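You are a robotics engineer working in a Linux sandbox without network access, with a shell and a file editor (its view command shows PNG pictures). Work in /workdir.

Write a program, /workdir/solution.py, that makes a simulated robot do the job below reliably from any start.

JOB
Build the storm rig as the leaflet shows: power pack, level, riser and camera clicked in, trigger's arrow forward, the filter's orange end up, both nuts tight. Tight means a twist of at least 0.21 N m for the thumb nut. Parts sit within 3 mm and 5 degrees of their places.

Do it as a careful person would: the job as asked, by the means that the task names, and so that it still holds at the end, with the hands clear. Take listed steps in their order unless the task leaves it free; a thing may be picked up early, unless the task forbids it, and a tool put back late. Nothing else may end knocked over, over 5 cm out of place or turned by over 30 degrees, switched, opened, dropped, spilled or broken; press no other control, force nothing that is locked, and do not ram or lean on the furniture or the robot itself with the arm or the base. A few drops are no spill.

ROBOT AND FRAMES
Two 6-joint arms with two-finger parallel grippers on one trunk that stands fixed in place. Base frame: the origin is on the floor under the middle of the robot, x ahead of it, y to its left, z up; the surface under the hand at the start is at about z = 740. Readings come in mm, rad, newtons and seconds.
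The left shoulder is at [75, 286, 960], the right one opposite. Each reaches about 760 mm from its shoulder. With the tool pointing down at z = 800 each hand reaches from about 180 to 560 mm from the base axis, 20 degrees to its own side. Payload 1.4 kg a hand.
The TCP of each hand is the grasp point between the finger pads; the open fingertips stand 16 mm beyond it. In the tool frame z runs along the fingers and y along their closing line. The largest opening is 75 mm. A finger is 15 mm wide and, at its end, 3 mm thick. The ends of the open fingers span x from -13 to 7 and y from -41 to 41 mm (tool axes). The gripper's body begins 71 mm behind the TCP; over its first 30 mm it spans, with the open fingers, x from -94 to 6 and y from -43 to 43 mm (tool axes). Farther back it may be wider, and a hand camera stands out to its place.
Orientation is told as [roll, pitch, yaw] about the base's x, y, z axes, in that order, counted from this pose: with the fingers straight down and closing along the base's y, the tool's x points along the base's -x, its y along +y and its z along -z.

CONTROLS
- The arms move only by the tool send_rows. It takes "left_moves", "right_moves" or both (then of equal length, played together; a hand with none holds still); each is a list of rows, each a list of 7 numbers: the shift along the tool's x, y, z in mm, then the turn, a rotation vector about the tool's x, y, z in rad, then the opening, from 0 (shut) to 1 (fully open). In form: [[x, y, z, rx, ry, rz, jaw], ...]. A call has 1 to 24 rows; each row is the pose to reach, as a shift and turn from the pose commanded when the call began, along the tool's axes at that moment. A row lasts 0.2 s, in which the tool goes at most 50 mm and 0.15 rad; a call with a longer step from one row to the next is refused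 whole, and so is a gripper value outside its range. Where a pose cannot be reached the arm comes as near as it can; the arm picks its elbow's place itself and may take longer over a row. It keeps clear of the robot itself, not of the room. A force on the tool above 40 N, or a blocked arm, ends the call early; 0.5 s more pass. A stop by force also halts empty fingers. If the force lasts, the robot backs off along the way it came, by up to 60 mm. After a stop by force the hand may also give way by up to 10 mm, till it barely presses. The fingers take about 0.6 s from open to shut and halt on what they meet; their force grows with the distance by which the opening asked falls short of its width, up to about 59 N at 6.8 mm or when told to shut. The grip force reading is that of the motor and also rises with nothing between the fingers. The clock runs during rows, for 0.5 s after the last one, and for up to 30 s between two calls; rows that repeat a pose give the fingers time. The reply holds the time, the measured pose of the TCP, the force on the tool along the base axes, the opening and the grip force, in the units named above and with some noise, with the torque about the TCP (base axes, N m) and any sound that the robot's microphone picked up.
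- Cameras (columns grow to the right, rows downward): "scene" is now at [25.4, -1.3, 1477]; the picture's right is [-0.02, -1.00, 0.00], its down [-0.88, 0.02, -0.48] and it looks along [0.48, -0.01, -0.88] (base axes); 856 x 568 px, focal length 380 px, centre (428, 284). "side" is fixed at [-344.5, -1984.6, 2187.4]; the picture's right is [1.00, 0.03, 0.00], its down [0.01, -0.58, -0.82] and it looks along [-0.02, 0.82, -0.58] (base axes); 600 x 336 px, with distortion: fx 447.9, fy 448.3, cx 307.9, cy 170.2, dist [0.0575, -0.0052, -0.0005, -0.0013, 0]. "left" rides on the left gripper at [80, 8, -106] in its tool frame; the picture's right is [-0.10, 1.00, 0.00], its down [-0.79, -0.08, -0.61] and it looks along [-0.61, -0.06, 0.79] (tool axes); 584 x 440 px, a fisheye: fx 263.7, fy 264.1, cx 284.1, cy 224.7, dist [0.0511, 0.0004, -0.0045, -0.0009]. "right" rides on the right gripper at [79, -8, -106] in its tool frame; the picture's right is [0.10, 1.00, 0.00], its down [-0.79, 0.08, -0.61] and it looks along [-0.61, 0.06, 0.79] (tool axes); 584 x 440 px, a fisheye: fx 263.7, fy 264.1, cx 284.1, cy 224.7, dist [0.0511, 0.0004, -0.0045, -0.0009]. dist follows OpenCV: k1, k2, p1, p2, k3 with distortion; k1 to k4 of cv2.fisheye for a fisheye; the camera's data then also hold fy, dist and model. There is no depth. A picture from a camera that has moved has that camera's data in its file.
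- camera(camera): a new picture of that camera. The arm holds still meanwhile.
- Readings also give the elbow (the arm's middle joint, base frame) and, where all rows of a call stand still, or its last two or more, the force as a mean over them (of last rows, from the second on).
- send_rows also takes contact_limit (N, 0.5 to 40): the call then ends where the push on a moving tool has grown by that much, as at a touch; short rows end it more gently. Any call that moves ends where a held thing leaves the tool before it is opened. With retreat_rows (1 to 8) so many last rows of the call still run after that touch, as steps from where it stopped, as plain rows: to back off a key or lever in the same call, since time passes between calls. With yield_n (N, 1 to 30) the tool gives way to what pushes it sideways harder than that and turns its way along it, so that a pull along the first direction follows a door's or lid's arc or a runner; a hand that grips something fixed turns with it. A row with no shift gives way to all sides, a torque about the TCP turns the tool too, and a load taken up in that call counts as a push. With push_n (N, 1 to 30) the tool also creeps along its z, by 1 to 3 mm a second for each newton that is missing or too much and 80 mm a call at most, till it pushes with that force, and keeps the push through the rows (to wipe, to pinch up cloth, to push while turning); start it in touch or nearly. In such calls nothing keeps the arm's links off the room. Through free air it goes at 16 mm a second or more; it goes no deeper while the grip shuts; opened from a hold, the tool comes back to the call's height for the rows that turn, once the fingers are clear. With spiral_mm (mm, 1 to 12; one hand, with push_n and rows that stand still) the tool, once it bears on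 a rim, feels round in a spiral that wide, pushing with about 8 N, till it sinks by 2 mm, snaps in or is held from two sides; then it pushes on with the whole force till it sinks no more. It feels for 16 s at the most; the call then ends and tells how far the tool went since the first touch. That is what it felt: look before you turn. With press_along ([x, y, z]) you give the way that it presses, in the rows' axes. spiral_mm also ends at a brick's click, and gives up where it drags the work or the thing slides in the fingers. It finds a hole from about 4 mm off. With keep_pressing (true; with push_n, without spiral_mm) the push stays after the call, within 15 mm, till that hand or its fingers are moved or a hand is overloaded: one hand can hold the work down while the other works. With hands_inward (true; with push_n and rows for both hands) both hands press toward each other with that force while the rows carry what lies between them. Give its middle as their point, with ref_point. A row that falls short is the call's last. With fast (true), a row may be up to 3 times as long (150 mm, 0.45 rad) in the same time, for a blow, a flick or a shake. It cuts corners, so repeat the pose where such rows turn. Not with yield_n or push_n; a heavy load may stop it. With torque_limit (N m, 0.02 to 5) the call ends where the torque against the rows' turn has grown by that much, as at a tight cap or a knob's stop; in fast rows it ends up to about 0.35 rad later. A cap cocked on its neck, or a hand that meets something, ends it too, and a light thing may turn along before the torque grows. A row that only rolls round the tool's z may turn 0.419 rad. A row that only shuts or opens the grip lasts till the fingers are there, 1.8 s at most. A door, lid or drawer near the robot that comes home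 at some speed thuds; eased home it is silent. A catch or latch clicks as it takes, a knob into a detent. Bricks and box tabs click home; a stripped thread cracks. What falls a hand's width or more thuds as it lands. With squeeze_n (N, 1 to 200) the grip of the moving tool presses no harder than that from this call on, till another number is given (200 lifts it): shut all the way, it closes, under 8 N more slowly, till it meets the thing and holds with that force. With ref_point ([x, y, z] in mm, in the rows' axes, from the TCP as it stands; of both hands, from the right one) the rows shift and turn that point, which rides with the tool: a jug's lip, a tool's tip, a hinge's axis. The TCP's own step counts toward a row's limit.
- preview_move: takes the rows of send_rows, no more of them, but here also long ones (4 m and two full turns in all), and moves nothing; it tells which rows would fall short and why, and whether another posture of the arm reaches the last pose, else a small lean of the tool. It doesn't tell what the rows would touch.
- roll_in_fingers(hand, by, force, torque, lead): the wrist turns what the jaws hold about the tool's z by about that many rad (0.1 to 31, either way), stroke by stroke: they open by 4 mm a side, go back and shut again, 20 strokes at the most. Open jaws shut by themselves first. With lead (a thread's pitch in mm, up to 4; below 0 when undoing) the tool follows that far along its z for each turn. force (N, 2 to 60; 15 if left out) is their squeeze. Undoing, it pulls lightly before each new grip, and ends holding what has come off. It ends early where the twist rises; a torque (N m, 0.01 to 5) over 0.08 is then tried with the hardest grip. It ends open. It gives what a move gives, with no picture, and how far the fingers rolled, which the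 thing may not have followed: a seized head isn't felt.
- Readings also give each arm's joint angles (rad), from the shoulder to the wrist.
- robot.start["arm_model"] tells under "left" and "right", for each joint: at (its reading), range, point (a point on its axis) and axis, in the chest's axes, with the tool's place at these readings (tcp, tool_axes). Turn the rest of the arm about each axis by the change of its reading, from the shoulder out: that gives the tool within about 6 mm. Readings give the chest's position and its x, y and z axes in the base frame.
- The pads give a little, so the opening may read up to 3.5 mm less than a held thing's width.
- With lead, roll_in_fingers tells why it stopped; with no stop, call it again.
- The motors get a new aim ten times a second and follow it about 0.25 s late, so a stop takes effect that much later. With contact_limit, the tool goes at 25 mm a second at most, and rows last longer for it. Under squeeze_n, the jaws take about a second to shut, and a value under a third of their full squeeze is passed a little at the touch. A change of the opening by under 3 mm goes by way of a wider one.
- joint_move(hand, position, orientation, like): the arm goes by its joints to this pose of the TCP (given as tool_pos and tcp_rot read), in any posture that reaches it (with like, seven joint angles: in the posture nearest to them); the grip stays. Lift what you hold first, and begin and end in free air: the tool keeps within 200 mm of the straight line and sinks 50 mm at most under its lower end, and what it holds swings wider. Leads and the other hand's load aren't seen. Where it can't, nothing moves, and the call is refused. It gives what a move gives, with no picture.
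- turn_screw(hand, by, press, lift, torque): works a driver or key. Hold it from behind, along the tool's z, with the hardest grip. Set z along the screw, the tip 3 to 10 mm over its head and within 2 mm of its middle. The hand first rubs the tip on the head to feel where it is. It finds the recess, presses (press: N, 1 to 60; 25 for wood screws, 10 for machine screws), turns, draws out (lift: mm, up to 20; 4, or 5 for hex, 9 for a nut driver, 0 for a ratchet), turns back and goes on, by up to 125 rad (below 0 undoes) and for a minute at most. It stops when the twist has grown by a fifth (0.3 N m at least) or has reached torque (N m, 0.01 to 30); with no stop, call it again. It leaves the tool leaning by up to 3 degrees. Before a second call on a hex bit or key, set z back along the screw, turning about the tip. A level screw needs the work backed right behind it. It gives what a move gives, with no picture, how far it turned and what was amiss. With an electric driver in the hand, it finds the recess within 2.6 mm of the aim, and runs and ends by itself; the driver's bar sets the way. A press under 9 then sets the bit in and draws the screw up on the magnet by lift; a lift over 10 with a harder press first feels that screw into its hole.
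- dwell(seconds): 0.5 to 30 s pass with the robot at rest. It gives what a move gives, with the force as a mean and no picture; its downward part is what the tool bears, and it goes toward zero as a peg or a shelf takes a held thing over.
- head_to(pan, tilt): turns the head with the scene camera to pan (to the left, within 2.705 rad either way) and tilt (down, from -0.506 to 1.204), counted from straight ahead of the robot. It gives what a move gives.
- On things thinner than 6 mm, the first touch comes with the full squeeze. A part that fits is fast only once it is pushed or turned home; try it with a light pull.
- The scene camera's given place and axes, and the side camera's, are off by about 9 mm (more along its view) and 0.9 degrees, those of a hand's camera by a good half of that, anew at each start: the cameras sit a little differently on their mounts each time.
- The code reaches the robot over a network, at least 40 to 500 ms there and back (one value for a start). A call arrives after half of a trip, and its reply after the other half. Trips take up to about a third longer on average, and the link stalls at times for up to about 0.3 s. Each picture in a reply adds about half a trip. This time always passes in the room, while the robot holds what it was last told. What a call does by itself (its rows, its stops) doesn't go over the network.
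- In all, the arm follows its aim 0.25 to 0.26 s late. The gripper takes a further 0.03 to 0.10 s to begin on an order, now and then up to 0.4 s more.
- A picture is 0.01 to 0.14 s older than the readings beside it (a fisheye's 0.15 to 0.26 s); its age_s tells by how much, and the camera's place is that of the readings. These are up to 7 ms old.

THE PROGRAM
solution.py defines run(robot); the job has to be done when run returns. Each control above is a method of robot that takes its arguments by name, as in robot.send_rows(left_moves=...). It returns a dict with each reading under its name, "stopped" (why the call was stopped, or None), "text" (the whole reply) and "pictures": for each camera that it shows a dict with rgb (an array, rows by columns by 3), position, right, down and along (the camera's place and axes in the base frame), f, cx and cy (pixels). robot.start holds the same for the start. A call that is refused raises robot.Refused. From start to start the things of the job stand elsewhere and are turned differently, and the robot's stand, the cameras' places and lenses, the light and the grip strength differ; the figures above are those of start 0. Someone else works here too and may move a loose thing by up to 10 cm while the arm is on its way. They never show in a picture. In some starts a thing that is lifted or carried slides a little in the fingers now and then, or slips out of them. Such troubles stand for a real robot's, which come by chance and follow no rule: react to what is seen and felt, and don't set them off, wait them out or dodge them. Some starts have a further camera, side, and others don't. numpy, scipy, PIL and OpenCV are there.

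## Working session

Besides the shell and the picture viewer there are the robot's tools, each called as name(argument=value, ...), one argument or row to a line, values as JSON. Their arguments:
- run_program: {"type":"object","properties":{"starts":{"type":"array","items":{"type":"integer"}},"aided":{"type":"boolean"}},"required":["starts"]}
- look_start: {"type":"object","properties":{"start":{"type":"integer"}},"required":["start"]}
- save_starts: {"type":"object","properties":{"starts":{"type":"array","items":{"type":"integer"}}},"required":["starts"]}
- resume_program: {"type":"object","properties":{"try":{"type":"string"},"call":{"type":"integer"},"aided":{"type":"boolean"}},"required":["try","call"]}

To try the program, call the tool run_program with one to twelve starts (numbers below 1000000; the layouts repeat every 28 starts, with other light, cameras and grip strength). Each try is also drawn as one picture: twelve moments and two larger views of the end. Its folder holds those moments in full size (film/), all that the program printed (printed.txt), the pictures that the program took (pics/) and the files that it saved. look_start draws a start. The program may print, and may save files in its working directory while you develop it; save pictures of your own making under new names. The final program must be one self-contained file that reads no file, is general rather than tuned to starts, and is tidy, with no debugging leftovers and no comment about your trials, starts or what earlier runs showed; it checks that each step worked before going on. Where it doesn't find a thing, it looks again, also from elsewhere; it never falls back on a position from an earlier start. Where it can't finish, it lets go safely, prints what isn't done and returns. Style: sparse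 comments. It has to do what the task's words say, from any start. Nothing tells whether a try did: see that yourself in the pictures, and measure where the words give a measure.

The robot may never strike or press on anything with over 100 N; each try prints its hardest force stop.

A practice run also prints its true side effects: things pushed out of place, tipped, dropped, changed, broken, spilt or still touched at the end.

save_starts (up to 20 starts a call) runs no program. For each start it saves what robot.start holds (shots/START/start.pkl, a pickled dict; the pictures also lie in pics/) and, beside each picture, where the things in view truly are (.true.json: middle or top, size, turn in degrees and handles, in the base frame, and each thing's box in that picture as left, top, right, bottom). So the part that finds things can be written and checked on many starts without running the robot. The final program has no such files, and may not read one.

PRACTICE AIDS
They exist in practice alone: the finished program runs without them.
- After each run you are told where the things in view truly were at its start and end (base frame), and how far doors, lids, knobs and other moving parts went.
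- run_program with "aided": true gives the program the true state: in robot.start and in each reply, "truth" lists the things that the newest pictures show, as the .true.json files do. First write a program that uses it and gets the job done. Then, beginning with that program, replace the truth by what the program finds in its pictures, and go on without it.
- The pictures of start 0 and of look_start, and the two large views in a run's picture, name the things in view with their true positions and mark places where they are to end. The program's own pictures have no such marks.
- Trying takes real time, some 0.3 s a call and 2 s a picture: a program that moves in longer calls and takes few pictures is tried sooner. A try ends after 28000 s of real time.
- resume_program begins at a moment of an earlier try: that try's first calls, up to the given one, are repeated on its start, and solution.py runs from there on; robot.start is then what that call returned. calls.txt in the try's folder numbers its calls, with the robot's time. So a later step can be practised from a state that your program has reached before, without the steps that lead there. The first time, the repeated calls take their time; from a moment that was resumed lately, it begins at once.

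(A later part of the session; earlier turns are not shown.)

```bash
cd /workdir && cat src/a_geo.py src/b_shape.py src/c_parts.py
```

```text
"""Builds the storm rig with two arms, guided by the head camera and the hand cameras.

Lengths are in mm, angles in rad, poses are 4x4 matrices.
"""
import itertools
import re
from collections import Counter, namedtuple
from dataclasses import dataclass, replace
from functools import lru_cache

import cv2
import numpy as np
from scipy.linalg import block_diag
from scipy.sparse.csgraph import dijkstra
from scipy.spatial.distance import cdist
from scipy.spatial.transform import Rotation

TABLE = 740.0
EX, EY, EZ = np.eye(3)
PI = np.pi


class Setback(Exception):
    """A step did not go as planned; the scene has to be looked at anew."""


class NoWay(Setback):
    """An arm finds no free way; it has not moved."""


# ---------------------------------------------------------------- geometry

def norm(v):
    return np.linalg.norm(v, axis=-1)


def unit(v):
    return v / (norm(v)[..., None] + 1e-12)


def pose(p=(0, 0, 0), R=np.eye(3)):
    T = np.zeros(np.broadcast_shapes(np.shape(p)[:-1], np.shape(R)[:-2]) + (4, 4))
    T[..., :3, :3], T[..., :3, 3], T[..., 3, 3] = R, p, 1
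    return T


def spin(axis, angle):
    i, j = (axis + 1) % 3, (axis + 2) % 3
    T = np.tile(np.eye(4), np.shape(angle) + (1, 1))
    T[..., i, i] = T[..., j, j] = np.cos(angle)
    T[..., j, i], T[..., i, j] = np.sin(angle), -np.sin(angle)
    return T


def inv(T):
    R = np.swapaxes(T[..., :3, :3], -1, -2)
    return pose(-(R @ T[..., :3, 3:])[..., 0], R)


def apply(T, X):
    X = np.asarray(X, float)
    return X @ np.swapaxes(T[..., :3, :3], -1, -2) + (T[..., :3, 3] if X.ndim == 1 else T[..., None, :3, 3])


def twist(v):
    v = np.asarray(v, float)
    return pose(v[..., :3], Rotation.from_rotvec(v[..., 3:].copy()).as_matrix())


def untwist(T):
    return np.concatenate([T[..., :3, 3], Rotation.from_matrix(T[..., :3, :3]).as_rotvec()], -1)


def adjoint(T):
    R = T[:3, :3]
    return np.block([[R, np.cross(T[:3, 3], R.T).T], [np.zeros((3, 3)), R]])


def raised(T, height):
    return pose(np.multiply.outer(height, EZ)) @ T


def backed(T, distance):
    return T @ pose(np.multiply.outer(distance, -EZ))


def standing(x, y, yaw, z=TABLE):
    return pose(np.stack(np.broadcast_arrays(x, y, z), -1)) @ spin(2, yaw)


def yaw_of(T):
    return np.arctan2(T[..., 1, 0] - T[..., 0, 1], T[..., 0, 0] + T[..., 1, 1])


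def lean_of(T):
    return np.arccos(np.clip(T[..., 2, 2], -1, 1))


def wrap(a, period=2 * PI):
    return (a + period / 2) % period - period / 2


def gap(A, B):
    v = untwist(inv(A) @ B)
    return norm(v[..., :3]), norm(v[..., 3:])


def line(A, B, steps):
    return A @ twist(np.outer(np.arange(1, steps + 1) / steps, untwist(inv(A) @ B)))


def grid(*axes):
    return np.stack(np.meshgrid(*axes, indexing='ij'), -1).reshape(-1, len(axes))


# ---------------------------------------------------------------- shapes

FACES = ((0, 3, 2, 1), (4, 5, 6, 7), (0, 1, 5, 4), (1, 2, 6, 5), (2, 3, 7, 6), (3, 0, 4, 7))


def prism(colour, low, high, fillet=0.0):
    return dict(colour=colour, corners=np.array([*low, *high], float), fillet=fillet)


def box(colour, x, y, z, fillet=0.0, top=None):
    """A span is (from, to), or one number for a width about zero. `top` tapers the box."""
    def ring(x, y, z):
        (x0, x1), (y0, y1) = [sorted(s) if isinstance(s, tuple) else (-s / 2, s / 2) for s in (x, y)]
        return [(x0, y0, z), (x1, y0, z), (x1, y1, z), (x0, y1, z)]
    return prism(colour, ring(x, y, z[0]), ring(*(top or (x, y)), z[1]), fillet)


def rod(colour, diameter, at, span, axis=2, fillet=0.0, bore=0.0):
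    centre = np.insert(np.array(at, float), axis, 0)
    return dict(colour=colour, radius=diameter / 2, centre=centre, span=span, axis=axis, fillet=fillet, bore=bore / 2)


def frame(colour, at, inside, outside, z):
    (x, y), (a, b), (c, d) = at, np.divide(inside, 2), np.divide(outside, 2)
    return [box(colour, (x - c, x - a), (y - d, y + d), z), box(colour, (x + a, x + c), (y - d, y + d), z),
            box(colour, (x - a, x + a), (y - d, y - b), z), box(colour, (x - a, x + a), (y + b, y + d), z)]


def prism_planes(corners):
    quads = corners[np.array(FACES)]
    normals = unit(np.cross(quads[:, 2] - quads[:, 0], quads[:, 3] - quads[:, 1]))
    return normals, (normals * quads.mean(1)).sum(1)


def prism_edges(solid, step):
    corners, r = solid['corners'], solid['fillet']
    normals, _ = prism_planes(corners)
    for f, g in itertools.combinations(range(6), 2):
        shared = sorted(set(FACES[f]) & set(FACES[g]))
        if len(shared) < 2:
            continue
        a, b = corners[shared]
        length = norm(b - a)
        if length > 2 * r + 2.5:
            s = np.arange(r + 1, length - r - 1, step)
            s += (length - r - 1 - s[-1]) / 2
            along, n1, n2 = (b - a) / length, normals[f], normals[g]
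            P = a + s[:, None] * along - r * (n1 + n2) / (1 + n1 @ n2)
            yield P, along, n1, n2, r


def rod_edges(solid, step):
    k, r, (lo, hi) = solid['axis'], solid['fillet'], solid['span']
    axis, u, v = np.roll(np.eye(3), -k, 0)
    for radius, out, r in ((solid['radius'], 1, r), (solid['bore'], -1, 0)):
        if radius:
            a = np.linspace(0, 2 * PI, max(12, int(6.3 * radius / step)), endpoint=False)[:, None]
            radial = np.cos(a) * u + np.sin(a) * v
            for end, s in ((lo, -1), (hi, 1)):
                P = solid['centre'] + (radius - r) * radial + (end - s * r) * axis
                yield P, np.cross(axis, radial), out * radial, s * axis, r
    s = np.arange(lo + 1 + solid['fillet'], hi - 1 - solid['fillet'], step)
    for side in (axis, -axis):
        yield solid['centre'] + s[:, None] * axis, side, np.zeros(3), np.zeros(3), solid['radius']


def block_of(solid):
    """A solid as an obstacle: its frame, half sizes, and the radius of its corners about that frame's z."""
    if 'corners' in solid:
        lo, hi = solid['corners'].min(0), solid['corners'].max(0)
        return pose((lo + hi) / 2), (hi - lo) / 2, 0.0
    axes, r, (lo, hi) = np.roll(np.eye(3), -solid['axis'] - 1, 0).T, solid['radius'], solid['span']
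    return pose(solid['centre'] + axes[:, 2] * (lo + hi) / 2, axes), np.array([r, r, (hi - lo) / 2]), r


class Shape:
    """A union of coloured prisms and rods, with sample points along its edges."""

    def __init__(self, solids, step=2.0):
        prisms = [s for s in solids if 'corners' in s]
        self.rods = [s for s in solids if 'radius' in s]
        self.solids = prisms + self.rods
        planes = [prism_planes(s['corners']) for s in prisms]
        self.normals = np.array([p[0] for p in planes]).reshape(-1, 6, 3)
        self.offsets = np.array([p[1] for p in planes]).reshape(-1, 6)
        self.colours = np.array([s['colour'] for s in self.solids], float)
        rows = []
        for s in self.solids:
            for P, *rest in (prism_edges if 'corners' in s else rod_edges)(s, step):
                rows.append(np.hstack([P, *(np.broadcast_to(c, P.shape) for c in rest[:3]), np.full((len(P), 1), rest[3])]))
        self.edges = np.vstack(rows)
        frames, self.halves, self.radii = (np.array(x) for x in zip(*map(block_of, self.solids)))
        self.to_blocks = inv(frames)
        self.skin = self.cover(frames)
        self.lo, self.hi = self.skin.min(0), self.skin.max(0)
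        self.middle = (self.lo + self.hi) / 2
        self.reach = norm(self.hi - self.lo) / 2 + 1

    def cover(self, frames, step=13):
        points = []
        for T, half, r in zip(frames, self.halves, self.radii):
            P = grid(*(np.linspace(-h, h, int(2 * h / step) + 2 + (r > 0)) for h in half))
            P = P[(np.abs(P) > half - 1e-6).any(1)]
            if r:
                P[:, :2] *= r / np.maximum(norm(P[:, :2]), r)[:, None]
            points.append(apply(T, P))
        points = np.vstack(points)
        points = points[self.distance(points) > -0.6]
        return points[np.unique(np.round(points / 5), axis=0, return_index=True)[1]]

    def distance(self, X):
        """Signed distance from points (n, 3) to the solids' bounding blocks."""
        d = np.abs(apply(self.to_blocks, X)) - self.halves[:, None]
        r = self.radii[:, None]
        a, b = d[..., 0] + r, d[..., 1] + r
        flat = np.hypot(np.maximum(a, 0), np.maximum(b, 0)) + np.minimum(np.maximum(a, b), 0) - r
        up = d[..., 2]
        return (np.hypot(np.maximum(flat, 0), np.maximum(up, 0)) + np.minimum(np.maximum(flat, up), 0)).min(0)

    def cast(self, eye, dirs, shrink=0.0):
        """Distance, solid and surface normal where each ray from `eye` first hits."""
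        best, which, normal = np.full(len(dirs), np.inf), np.zeros(len(dirs), int), np.zeros((len(dirs), 3))
        to_middle = self.middle - eye
        near = to_middle @ to_middle - np.maximum(dirs @ to_middle, 0) ** 2 < self.reach ** 2
        near |= norm(to_middle) < self.reach
        if not near.any():
            return best, which, normal
        D = dirs[near]
        rows = np.arange(len(D))
        hits, normals = [], []
        if len(self.normals):
            rate = (D @ self.normals.reshape(-1, 3).T).reshape(len(D), -1, 6)
            t = (self.offsets - shrink - self.normals @ eye) / np.where(np.abs(rate) < 1e-9, 1e-9, rate)
            enter = np.where(rate <= -1e-9, t, -np.inf)
            first, last = enter.max(2), np.where(rate > -1e-9, t, np.inf).min(2)
            first = np.where((first < last) & (first > 0), first, np.inf)
            s = first.argmin(1)
            hits.append((first[rows, s], s))
            normals.append(self.normals[s, enter[rows, s].argmax(1)])
        for i, s in enumerate(self.rods, len(self.normals)):
            t, n = self.cast_rod(s, eye, D, shrink)
            hits.append((t, np.full(len(D), i)))
            normals.append(n)
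        hits = np.array(hits)
        k = hits[:, 0].argmin(0)
        best[near], which[near], normal[near] = hits[k, 0, rows], hits[k, 1, rows], np.array(normals)[k, rows]
        return best, which, normal

    @staticmethod
    def cast_rod(s, eye, D, shrink):
        k = s['axis']
        flat = 1 - np.eye(3)[k]
        o, d = (eye - s['centre']) * flat, D * flat
        a, b = (d * d).sum(1) + 1e-12, d @ o

        def wall(radius):
            root = np.sqrt(np.maximum(b * b - a * (o @ o - radius ** 2), 0))
            return (-b - root) / a, (-b + root) / a
        rate = np.where(np.abs(D[:, k]) < 1e-9, 1e-9, D[:, k])
        caps = (np.array([s['span'][0] + shrink, s['span'][1] - shrink])[:, None] - eye[k]) / rate
        t0, t1 = wall(s['radius'] - shrink)
        first, last = np.maximum(t0, caps.min(0)), np.minimum(t1, caps.max(0))
        side = np.where(t0 > caps.min(0), 1.0, 0.0)
        if s['bore']:
            h0, h1 = wall(s['bore'] + shrink)
            inside = (first > h0) & (first < h1)
            first, side = np.where(inside, h1, first), np.where(inside, -1.0, side)
        normal = np.where(side[:, None] != 0, side[:, None] * unit(o + first[:, None] * d),
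                          -np.sign(rate)[:, None] * np.eye(3)[k])
        return np.where((first < last) & (first > 0), first, np.inf), normal

    def outline(self, eye):
        """The edge points as seen from `eye`: place, tangent, rounding, and whether each can show."""
        E = self.edges
        P, T, n1, n2, r = E[:, :3], E[:, 3:6], E[:, 6:9], E[:, 9:12], E[:, 12]
        view = unit(eye - P)
        f1, f2 = (n1 * view).sum(1), (n2 * view).sum(1)
        across = unit(np.cross(T, view))
        across *= np.where(((n1 + n2) * across).sum(1) < 0, -1, 1)[:, None]
        contour = f1 * f2 <= 0
        keep = contour | ((f1 > 0) & (r < 1.2))
        P = P + r[:, None] * np.where(contour[:, None], across, unit(n1 + n2))
        return P, T, np.where(n1.any(1), r, 0), keep

    def lying(self, bearing, angle):
        """Its pose on level ground, over the origin, when the side at this bearing and angle from -z is down."""
        T, rims = spin(1, angle) @ spin(2, -bearing), self.edges[self.edges[:, 6:9].any(1)]
        return pose(-np.r_[apply(T, self.middle)[:2], (apply(T, rims[:, :3])[:, 2] - rims[:, 12]).min()]) @ T


class Balls:
    """A union of balls (x, y, z, radius), as an obstacle."""

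    def __init__(self, balls):
        self.X, self.r = balls[:, :3], balls[:, 3]
        self.lo, self.hi = (self.X - self.r[:, None]).min(0), (self.X + self.r[:, None]).max(0)

    def distance(self, X):
        return (cdist(X, self.X) - self.r).min(1)


# ---------------------------------------------------------------- the kit

# Colours of level faces against the table's, and how bright upright faces are against level ones.
BLACK, SHINY_BLACK, HOLE = (0.26, 0.26, 0.26, 0.62), (0.3, 0.26, 0.18, 0.6), (0.13, 0.12, 0.12, 1)
GREY, SCREEN, SLATE = (0.5, 0.51, 0.53, 0.62), (0.5, 0.52, 0.52, 0.62), (0.55, 0.64, 0.7, 0.7)
SILVER, BRASSY, STEEL = (0.88, 0.87, 0.85, 0.77), (1.0, 0.9, 0.6, 0.7), (0.72, 0.71, 0.71, 1)
WHITE, PAPER, CLEAR = (1.1, 1.09, 1.05, 0.85), (1.25, 1.22, 1.18, 1), (0.85, 0.82, 0.78, 1)
YELLOW, ORANGE, AMBER = (1.13, 0.91, 0.3, 0.65), (1.25, 0.66, 0.34, 0.56), (0.66, 0.3, 0.14, 1)
RED, DARK_RED, LIME = (1.0, 0.36, 0.33, 0.6), (0.29, 0.05, 0.04, 1), (1.1, 1.22, 0.48, 0.7)
GREEN, BLUE, MIRROR = (0.46, 0.82, 0.55, 0.6), (0.35, 0.54, 0.79, 0.61), (0.88, 0.88, 0.88, 0.93)
ALONG_Y, ALONG_X = (0, PI), (PI / 2, -PI / 2)
ENDS, SIDES, FLAT = [(0, 0), (0, 180)], [(0, 90), (180, 90), (90, 90), (-90, 90)], [(90, 90)]
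TILTS = np.radians([-25, -12, 0, 10, 20, 30, 38, 44, 50, 60, 70, 80])


@dataclass(eq=False)
class Grip:
    """The tool's pose in a part's frame. Only a fine grip serves to put the part into its seat."""
    T: np.ndarray
    width: float
    fine: bool
    cost: float


def grip(point, closings, width, cost=0.0, tilts=TILTS):
    """Ways to take a part with the fingertips at `point`. A cost of 3 or more means: for shifting it only."""
    closing, tilt = grid(closings, tilts).T
    T = pose(point) @ spin(2, closing) @ spin(0, PI) @ spin(2, PI) @ spin(1, -tilt) @ pose((0, 0, -8))
    return [Grip(t, width, cost < 3, cost + a * a * (1 if a > 0 else 3)) for t, a in zip(T, tilt)]


def shows_foot(grip):
    x, _, z = inv(grip.T)[:3, 3] - (80, 0, -106)
    return x < 0.04 * z


class Kind:
    """A sort of thing. Its grips are given but for its symmetry.

    turns: how many turns about z leave it the same (0: round); entry: where it begins to enter its seat;
    lift: how high it comes free; drop: how far over its seat the fingers have to leave it;
    top: where fingertips can press it home; clicks: whether it has to click in;
    falls: how it can lie after a fall, in degrees as for Shape.lying.
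    """

    def __init__(self, name, solids, turns=1, grips=(), entry=0.0, lift=10.0, drop=0.0, mass=0.05, top=None,
                 clicks=False, falls=()):
        self.name, self.shape, self.mass, self.top, self.clicks = name, Shape(solids), mass, top, clicks
        self.rests = [self.shape.lying(*np.radians(fall)) for fall in falls]
        self.grips = [replace(g, cost=g.cost + 2 * (not shows_foot(g))) for g in grips]
        self.lift, self.drop = lift, drop
        self.entry = entry * EZ if np.isscalar(entry) else np.array(entry, float)
        self.round, self.period = not turns, 2 * PI / (turns or 24)
        self.twins = spin(2, np.arange(turns or 24) * self.period)


def plate_solids():
    solids = [box(YELLOW, 250, 170, (4, 9)), rod(SHINY_BLACK, 26, (88, -64), (9, 16), bore=18.7)]
    for s in (-1, 1):
        solids += frame(SHINY_BLACK, (97 * s, -20), (17, 17), (23.6, 23.6), (9, 41))
        solids.append(rod(BRASSY, 8, (92 * s, 52), (9, 34.5), fillet=1.3))
    return (solids + frame(SHINY_BLACK, (0, 58), (73, 41), (77.4, 44.8), (9, 21.8))
            + frame(SHINY_BLACK, (0, -8), (37.4, 47.4), (44.8, 54.8), (9, 22.7)))


def camera_solids():
    return [box(BLACK, 123, (10, 51.5), (8.8, 62.4), 2), box(SILVER, 123, (10, 51.5), (62.4, 78), 1.5),
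            rod(BLACK, 58.8, (0, 42), (-50, 8), 1), rod(SILVER, 58.8, (0, 42), (8, 10), 1),
            box(BLACK, 70, (-52, -50), (8, 78)), box(BLACK, (-61.1, -37.9), (-5.7, 14), (11.7, 62.8), 5),
            rod(BLACK, 20, (39.9, 31.8), (78, 83.5)), rod(BLACK, 18, (-32, 33.7), (78, 83.5)),
            rod(RED, 8.8, (-51, 21.7), (78, 81)), box(SILVER, 38, (11, 50.5), (78, 90), top=(30, (18.8, 51.5))),
            box(SILVER, (6, 12), (22.8, 46.6), (90, 96.8)), box(SILVER, (-12, -6), (22.8, 46.6), (90, 96.8)),
            box(SCREEN, (-42.3, 35.2), (50.5, 51.8), (13.9, 58.3)), box(BLACK, 21.8, (48.5, 52), (70.1, 85.7)),
            box(BLACK, 36.5, (-9.7, 44), (0, 8))]


def holder_solids():
    solids = [box(GREY, 84, (3.6, 11.5), (77, 83)), box(PAPER, 24.2, (5, 10.2), (82, 83.1)),
              box(GREY, 82, (-11.4, 3.2), (0, 3.3))]
    for s in (-1, 1):
        solids.append(box(GREY, (38.4 * s, 42 * s), (-11.4, 11.5), (0, 82)))
        solids += [box(GREY, (x * s, 42 * s), y, (0, 82))
                   for x, y in ((31.1, (8.8, 11.5)), (32.1, (3.6, 6.2)), (32.1, (-5.6, 0.4)), (32.1, (-11.4, -8.6)))]
    return solids


ARROW = [[(-0.05, -15, z), (0.05, -15, z), (6.1, -4.9, z), (-6.1, -4.9, z)] for z in (29, 30.1)]
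POST_SOLIDS = [box(STEEL, 16, 16, (0, 186)), rod(SILVER, 8, (0, 0), (186, 204), fillet=1)]

PLATE = Kind('ground plate', plate_solids(), 1,
             grip((0, -8, 20), ALONG_X, 44.8, 3) + grip((0, -8, 20), ALONG_Y, 54.8, 3), lift=0, mass=1.1)
LEVEL = Kind('bubble level', [rod(MIRROR, 25, (0, 0), (7, 18.8), fillet=1), rod(MIRROR, 17.5, (0, 0), (0, 7)),
                              rod(LIME, 21, (0, 0), (18, 18.9))], 0,
             grip((0, 0, 19), [0], 25), entry=7, top=(0, 0, 19), clicks=True, falls=[*ENDS, (0, 62), (0, 90)])
PACK = Kind('power pack', [box(BLACK, 70.6, 38.4, (1.5, 40), 2), box(BLACK, 71, 39, (0, 1.5)),
                           box(GREEN, 66.6, (-14.3, -8.2), (39, 40.1))], 2,
            grip((0, 0, 30), [0], 38.4) + grip((22, 0, 32), ALONG_Y, 38.4, 3) + grip((0, 0, 32), [PI / 2], 70.6, 4),
            entry=13, mass=0.2, top=(0, 0, 40), clicks=True, falls=ENDS + SIDES)
WEIGHT = Kind('round weight', [rod(GREY, 50, (0, 0), (0, 16), fillet=1, bore=10.5),
                               rod(HOLE, 10.5, (0, 0), (0, 15))], 0,
              grip((0, 0, 11.5), [0], 50) + grip((-4, 0, 14), [0], 50, 3, TILTS[4:9]), entry=25.5, mass=0.25,
              top=(0, 0, 16), falls=[(0, 0), (0, 90)])
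RISER = Kind('camera riser', [box(BLUE, 36.3, 46.3, (0, 39.7)), box(BLUE, 48.1, 66, (39.7, 45)),
                              *frame(BLUE, (0, 0), (38.1, 56.3), (48.1, 66), (45, 52)),
                              box(RED, (23, 28), 28, (40.4, 48.5), 0.8)], 1,
             grip((0, 0, 46), ALONG_Y, 66) + [g for s in (-1, 1) for g in grip((14 * s, 0, 47), ALONG_Y, 66, 3)
                                              + grip((0, 26 * s, 47), [-s * PI / 2], 48.1, 3)],
             entry=13.7, top=(0, 0, 45), clicks=True, falls=[*ENDS, (0, 76), (180, 81), (90, 76), (-90, 76)])
CAMERA = Kind('silver camera', camera_solids(), 1,
              grip((32, 30.7, 66), ALONG_Y, 41.5) + grip((40, 30.7, 64), ALONG_Y, 41.5, 0.5)
              + grip((0, -20, 44), ALONG_X, 58.8, 3) + grip((-28, 30.7, 73), ALONG_Y, 41.5, 3.5), entry=7,
              mass=0.5, top=(0, 30, 96.8), clicks=True,
              falls=[(0, 0), *SIDES, (-90, 166), (-23, 90), (-150, 90)])
TRIGGER = Kind('lightning trigger', [box(ORANGE, 34, (-19.7, 22.5), (6, 30), 2.5), prism(BLACK, *ARROW),
                                     rod(BLACK, 13, (0, 18), (-22.4, -19), 1), box(BLACK, 18, (-7.5, 10.5), (0, 2)),
                                     box(BLACK, 10, (-5, 8), (2, 6))], 1,
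               grip((0, 1.4, 20), ALONG_X, 34) + grip((0, 0, 21), ALONG_Y, 45, 3), entry=(0, 22, 0),
               falls=[*ENDS, *SIDES, (0, 37), (180, 37)])
HOLDER = Kind('filter holder', holder_solids(), 1,
              grip((0, 7.5, 82), ALONG_Y, 8) + [g for s in (-1, 1) for g in grip((38 * s, 0, 66), ALONG_Y, 23, 3)
                                                + grip((36.6 * s, 0, 62), ALONG_X, 11, 3.5)], entry=75,
              top=(0, 7.5, 83), falls=ENDS + SIDES)
DARK_FILTER = Kind('square dark filter', [box(BLACK, 75, 2, (0, 75))], 2,
                   [g for x in (0, -20, 20) for g in grip((x, 0, 71), [0], 2, abs(x) / 20)], entry=79.7, lift=24,
                   drop=22, falls=FLAT)
TALL_FILTER = Kind('tall graduated filter',
                   [box(colour, 75, 2, z) for colour, z in
                    zip(np.linspace(CLEAR, AMBER, 6), itertools.pairwise((0, 42, 47, 52, 57, 63, 100)))], 2,
                   [g for x in (0, -20, 20) for g in grip((x, 0, 94), [0], 2, abs(x) / 20)], entry=79.7, lift=24,
                   top=(0, 0, 100), falls=FLAT)
FILTERS = DARK_FILTER, TALL_FILTER
POST = Kind('roof post', POST_SOLIDS, 4,
            [g for z in (172, 140, 110) for g in grip((0, 0, z), [0], 16, (172 - z) / 200)],
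            entry=32, lift=34, top=(0, 0, 204), falls=FLAT)
RACKED = *FILTERS, POST
ROOF = Kind('rain roof', [box(SLATE, 230, 160, (0, 3)), box(BLACK, 69, 13.6, (3, 24), 1.5)]
            + [rod(SILVER, 8.5, (97 * s, 0), (2.5, 3.1)) for s in (-1, 1)], 2,
            grip((0, 0, 15), [0], 13.6) + grip((0, 0, 16), [PI / 2], 69, 2), entry=18, falls=ENDS)
NUT = Kind('thumb nut', [rod(RED, 30, (0, 0), (4.5, 14), fillet=0.7, bore=8.4), rod(RED, 16, (0, 0), (0, 4.5)),
                         rod(DARK_RED, 8.4, (0, 0), (4.5, 13.7))], 0,
           grip((0, 0, 11), [0], 30, 0, [0]) + grip((0, 0, 11.5), [0], 30, 3), entry=15, drop=6,
           falls=[*ENDS, (0, 90)])
FILTER_STAND = Kind('filter stand', [box(WHITE, 111, 64, (0, 5))]
                    + [box(WHITE, 82.8, (17 * s, 24 * s), (5, 21)) for s in (-1, 1)], 2)
POST_STAND = Kind('post stand', [box(WHITE, 115, 37, (0, 5))]
                  + [box(WHITE, (22.6 * s, 47.4 * s), 24.8, (5, 30)) for s in (-1, 1)], 2)
LEAFLET = Kind('leaflet', [prism(PAPER, *[[(x, y + d, z) for x, d in ((-210, 0), (210, 0), (210, 3), (-210, 3))]
                                          for y, z in ((0, 0), (148, 257))])])
SHELF = Shape([box(GREY, (-200, 159), 860, (793, 856))], 50)

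# The leaflet's order: part, the step that it sits on (None: the plate), and its place there.
STEPS = [(LEVEL, None, (88, -64, 9)), (PACK, None, (0, 58, 9)),
         (WEIGHT, None, (-92, 52, 9)), (WEIGHT, None, (92, 52, 9)),
         (RISER, None, (0, -8, 9)), (CAMERA, 4, (0, -17.2, 45)), (TRIGGER, 5, (0, 34, 92)),
         (HOLDER, 5, (0, -58.2, 3)), (DARK_FILTER, 7, (0, 1.9, 3.3)), (TALL_FILTER, 7, (0, -7.1, 3.3)),
         (POST, None, (97, -20, 9)), (POST, None, (-97, -20, 9)), (ROOF, None, (0, -20, 195)),
         (NUT, 12, (97, 0, 3)), (NUT, 12, (-97, 0, 3))]
```

```bash
cd /workdir && cat src/e_arm.py src/f_belief.py
```

```text
# ---------------------------------------------------------------- arm model

LIMITS = np.array([[-2.583, 3.019], [-1.536, 2.059], [0.45, 3.054], [-1.536, 1.536], [0.15, 2.99], [-2.059, 2.059]])
UPPER_ARM, FOREARM, ELBOW_BEND, WRIST = 264.0, np.hypot(60, 245), np.arctan2(60, 245), 74.0
FLANGE = pose((44, 0, 166.4))
TOOL_DOWN = pose(R=np.diag([-1.0, 1, -1]))
FULL_OPENING = 75.0
# Sections of a finger: z, back x, front x, thickness.
FINGER = np.array([(16, -5.3, 4.5, 2.9), (2, -17.8, 4.7, 5.2), (-14, -28.2, 5.6, 7.8), (-34, -41.1, 5.0, 16.9),
                   (-52, -57.1, 5.4, 23.9), (-62, -95, 7, 25), (-76, -95, 7, 25)])


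def link_frames(side, q):
    """Frames of the upper arm, forearm, wrist and tool for joint angles (..., 6)."""
    q = np.moveaxis(q, -1, 0)
    upper = pose((60, -300 * side, 960)) @ spin(2, side * q[0]) @ pose((20, 0, 0)) @ spin(1, q[1])
    fore = upper @ pose((0, 0, UPPER_ARM)) @ spin(1, q[2])
    wrist = fore @ pose((-60, 0, 245)) @ spin(1, q[3]) @ pose((0, 0, WRIST))
    tool = wrist @ spin(0, side * q[4]) @ spin(1, q[5]) @ spin(0, -side * PI / 2) @ FLANGE
    return upper, fore, wrist, tool


def joint_angles(side, T):
    hand = T @ inv(FLANGE) @ spin(0, side * PI / 2)
    x, y, z = np.moveaxis(hand[..., :3, 3] - (60, -300 * side, 960), -1, 0)
    heading = np.arctan2(y, x)
    M = spin(2, -heading) @ hand
    pitch = np.arctan2(side * M[..., 0, 1], side * M[..., 2, 1]) % (2 * PI)
    r, z = np.hypot(x, y) - 20 - WRIST * np.sin(pitch), z - WRIST * np.cos(pitch)
    elbow = np.arccos(np.clip((r * r + z * z - UPPER_ARM ** 2 - FOREARM ** 2) / (2 * UPPER_ARM * FOREARM), -1, 1))
    shoulder = np.arctan2(r, z) - np.arctan2(FOREARM * np.sin(elbow), UPPER_ARM + FOREARM * np.cos(elbow))
    return np.stack([side * heading, shoulder, elbow + ELBOW_BEND, pitch - shoulder - elbow - ELBOW_BEND,
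                     np.arccos(np.clip(M[..., 1, 1], -1, 1)), np.arctan2(side * M[..., 1, 0], -side * M[..., 1, 2])], -1)


def joint_room(q):
    return np.minimum(q - LIMITS[:, 0], LIMITS[:, 1] - q).min(-1)


def levers(q):
    """How far the hand's weight acts from each joint, in units of 300 mm."""
    pitch = q[..., 1:4].sum(-1)
    wrist = (WRIST + 76 * np.sin(q[..., 4])) * np.sin(pitch)
    elbow = wrist + FOREARM * np.sin(q[..., 1] + q[..., 2] - ELBOW_BEND)
    roll = -76 * np.cos(q[..., 4]) * np.cos(pitch)
    return np.stack([0 * roll, elbow + UPPER_ARM * np.sin(q[..., 1]), elbow, wrist, roll, 0 * roll], -1) / 300


class Kinematics:
    """The true pose of a tool for its joint readings."""
    OFFSET, SAG, BASE, TIP, SLACK, LOAD = (slice(k, k + 6) for k in range(0, 36, 6))
    MEAN = np.r_[np.zeros(6), 0, 0, 0.02, 0.03, 0.01, 0, np.zeros(6), 2.4, 0, -2.9, np.zeros(15)]
    SPREAD = np.r_[0.01, 0.01, 0.015, 0.035, 0.03, 0.04, 0, 0.01, 0.01, 0.015, 0.02, 0,
                   9, 4, 4, 0.008, 0.008, 0.003, 2, 1.5, 2, 0.005, 0.005, 0.005, np.full(6, 0.002), np.zeros(6)]

    def __init__(self, side, values):
        self.side, self.values = side, values
        root = pose((60, -300 * side, 960))
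        self.base, self.tip = root @ twist(values[..., self.BASE]) @ inv(root), twist(values[..., self.TIP])

    def bend(self, q):
        v = self.values
        return v[..., self.OFFSET] + v[..., self.SLACK] + (v[..., self.SAG] + v[..., self.LOAD]) * levers(q)

    def frames(self, q):
        *links, tool = (self.base @ T for T in link_frames(self.side, q + self.bend(q)))
        return *links, tool @ self.tip

    def joints(self, T):
        true = joint_angles(self.side, inv(self.base) @ T @ inv(self.tip))
        return true - self.bend(true - self.bend(true - self.bend(true)))


def finger_shape(side, sections):
    rings = [[(b, 0, z), (f, 0, z), (f, side * t, z), (b, side * 0.6 * t, z)][::side] for z, b, f, t in sections]
    return Shape([prism(BLACK, low, high) for high, low in zip(rings, rings[1:])])


FINGER_TIPS = {side: finger_shape(side, FINGER[:5]) for side in (-1, 1)}
FINGER_ROOTS = {side: finger_shape(side, np.array([(-49, -58, 8, 25), (-76, -95, 10, 28)])) for side in (-1, 1)}
GRIPPER_BODY = Shape([box(BLACK, (-95, 10), 92, (-125, -62))], 20)


def fingers(shapes, opening):
    return [(shape, pose((0, side * opening / 2, 0))) for side, shape in shapes.items()]


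def finger_balls():
    balls = []
    for z in (14.5, 9, 2, -6, -15, -26, -39, -53, -68):
        back, front, thick = (np.interp(-z, -FINGER[:, 0], FINGER[:, k]) for k in (1, 2, 3))
        r, back = thick / 2, back - 3
        balls += [(x, r, z, r) for x in np.linspace(back + r, front + 1 - r, int((front - back) / (7 + r)) + 2)]
    return np.array(balls)


FINGER_BALLS = finger_balls()
# Balls (x, y, z, radius) that fill each link, in the link's frame.
HAND_BALLS = np.array([(x, y, -82, 16) for x in (-80, -55, -30, -7) for y in (-31, 0, 31)]
                      + [(-44, 0, z, 33) for z in (-105, -135, -166)]
                      + [(-82, 0, -108, 18), (5, 0, -120, 16), (30, 0, -120, 16), (55, 0, -120, 18), (88, 0, -118, 26)])
WRIST_BALLS = np.array([(-72, 0, 0, 42), (-35, 0, -25, 35), (0, 0, -74, 45)])
FOREARM_BALLS = np.array([(0, 0, 0, 55), (-50, 0, 10, 58), (-50, 0, 55, 55), (-55, 0, 100, 50), (-60, 0, 145, 46),
                          (-60, 0, 190, 44)])
UPPER_BALLS = np.array([(0, 0, z, 45) for z in range(-90, 220, 50)])


def hand_balls(opening):
    finger = FINGER_BALLS + (0, opening / 2, 0, 0)
    return np.vstack([finger, finger * (1, -1, 1, 1), HAND_BALLS])


def segment_distance(X, a, b):
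    """From points (n, m, 3) to the segments from a to b, each (3) or (n, 3)."""
    a, d = np.asarray(a, float)[..., None, :], (np.asarray(b, float) - a)[..., None, :]
    s = np.clip(((X - a) * d).sum(-1) / (d * d).sum(-1), 0, 1)
    return norm(X - a - s[..., None] * d)


# ---------------------------------------------------------------- what the robot believes

class Belief:
    """A Kalman filter over the small errors of every frame: arms, cameras and things."""

    def __init__(self):
        self.frames, self.P = [], np.zeros((0, 0))

    def add(self, frame, spread):
        first = len(self.P)
        self.frames.append(frame)
        self.P = block_diag(self.P, np.diag(np.square(spread)))
        return np.arange(first, len(self.P))

    def relation(self, frame, base=None):
        """How the errors move `frame` against `base`, along the frame's own axes."""
        return adjoint(inv(frame.T)) @ (frame.jacobian() - (base.jacobian() if base else 0))

    def spread(self, frame, base=None):
        H = self.relation(frame, base)
        return H @ self.P @ H.T

    def correct(self, H, prior, shift, posterior):
        """Takes in that the quantity H, expected within `prior`, lies at `shift`, within `posterior`."""
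        gain = self.P @ H.T @ np.linalg.inv(prior)
        self.P -= gain @ (prior - posterior) @ gain.T
        self.P = (self.P + self.P.T) / 2
        change = gain @ shift
        for frame in self.frames:
            frame.nudge(change[frame.slot])

    def measure(self, H, miss, noise):
        S, N = H @ self.P @ H.T, np.diag(np.square(noise))
        self.correct(H, S + N, miss, 0 * N)

    def loosen(self, slot, spread, keep=1.0):
        """`spread` holds standard deviations, or a matrix with one column for each source of doubt."""
        keep, root = np.broadcast_to(keep, len(slot)), np.diag(spread) if np.ndim(spread) == 1 else spread
        self.P[slot] *= keep[:, None]
        self.P[:, slot] *= keep
        self.P[np.ix_(slot, slot)] += root @ root.T


class Frame:
    """A pose on a parent frame, or in the room."""

    def __init__(self, belief, local, spread, parent=None):
        self.belief, self.local, self.parent = belief, local, parent
        self.slot = belief.add(self, spread)

    @property
    def T(self):
        return self.parent.T @ self.local if self.parent else self.local

    def jacobian(self):
        J = self.parent.jacobian() if self.parent else np.zeros((6, len(self.belief.P)))
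        J[:, self.slot] += adjoint(self.T)
        return J

    def nudge(self, change):
        self.local = self.local @ twist(change)

    def reset(self, parent, local, spread):
        self.parent, self.local = parent, local
        self.belief.loosen(self.slot, spread, keep=0)

    def rides_on(self, other):
        return self is other or isinstance(self.parent, Frame) and self.parent.rides_on(other) or self.parent is other


class Thing(Frame):
    def __init__(self, belief, kind):
        super().__init__(belief, np.eye(4), np.zeros(6))
        self.kind, self.shape = kind, kind.shape
        self.known = self.examined = self.fallen = False
        self.misses, self.not_at, self.haunts, self.setbacks = 0, [], [], Counter()

    def lose(self, fallen=False):
        self.reset(None, self.T, np.zeros(6))
        self.known, self.misses = False, 0
        self.fallen |= fallen

    def doubt(self, base):
        """By how much its outside may lie off against another frame, in mm."""
        v = np.diag(self.belief.spread(self, base))
        return 1.5 * np.sqrt(v[:2].max() + (0 if self.kind.round else v[5] * self.shape.hi[:2].max() ** 2))


class Arm:
    def __init__(self, belief, name):
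        self.belief, self.name, self.side = belief, name, 1 if name == 'right' else -1
        self.kin = Kinematics(self.side, Kinematics.MEAN)
        self.slot = belief.add(self, Kinematics.SPREAD)
        self.q, self.opening, self.jaw = np.zeros(6), FULL_OPENING, FULL_OPENING
        self.held = self.grip = self.camera = None
        self.aim, self.failures = np.eye(4), 0
        self.nudge(0)
        self.grasp = Frame(belief, np.eye(4), np.zeros(6), self)

    def nudge(self, change):
        self.kin = Kinematics(self.side, self.kin.values + change)
        self.T, self.rates = self.kin.frames(self.q)[3], None

    def jacobian(self):
        if self.rates is None:
            others = Kinematics(self.side, self.kin.values + 1e-5 * np.eye(len(self.slot)))
            self.rates = untwist(others.frames(self.q)[3] @ inv(self.T)).T / 1e-5
        J = np.zeros((6, len(self.belief.P)))
        J[:, self.slot] = self.rates
        return J

    def forget(self, part, keep, spread):
        change = np.zeros(len(self.slot))
        change[part] = self.kin.values[part] * (keep - 1)
        self.belief.loosen(self.slot[part], spread, keep)
        self.nudge(change)

    def read(self, told):
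        """Takes a new reading of the tool's pose. The play in a joint changes as the joint turns."""
        q = joint_angles(self.side, told)
        keep, self.q = np.exp(-np.abs(q - self.q) / 0.03), q
        self.forget(Kinematics.SLACK, keep, Kinematics.SPREAD[Kinematics.SLACK] * np.sqrt(1 - keep ** 2))

    def bear(self, mass):
        self.forget(Kinematics.LOAD, 0.0, 0.015 * mass * (Kinematics.SPREAD[Kinematics.SAG] > 0))

    def holds(self):
        width = self.grip.width
        return max(width - (4.5 if self.grip.fine else 7), 0.35) < self.opening < width + (2.5 if self.grip.fine else 8)

    def told(self, q):
        return link_frames(self.side, q)[3]
```

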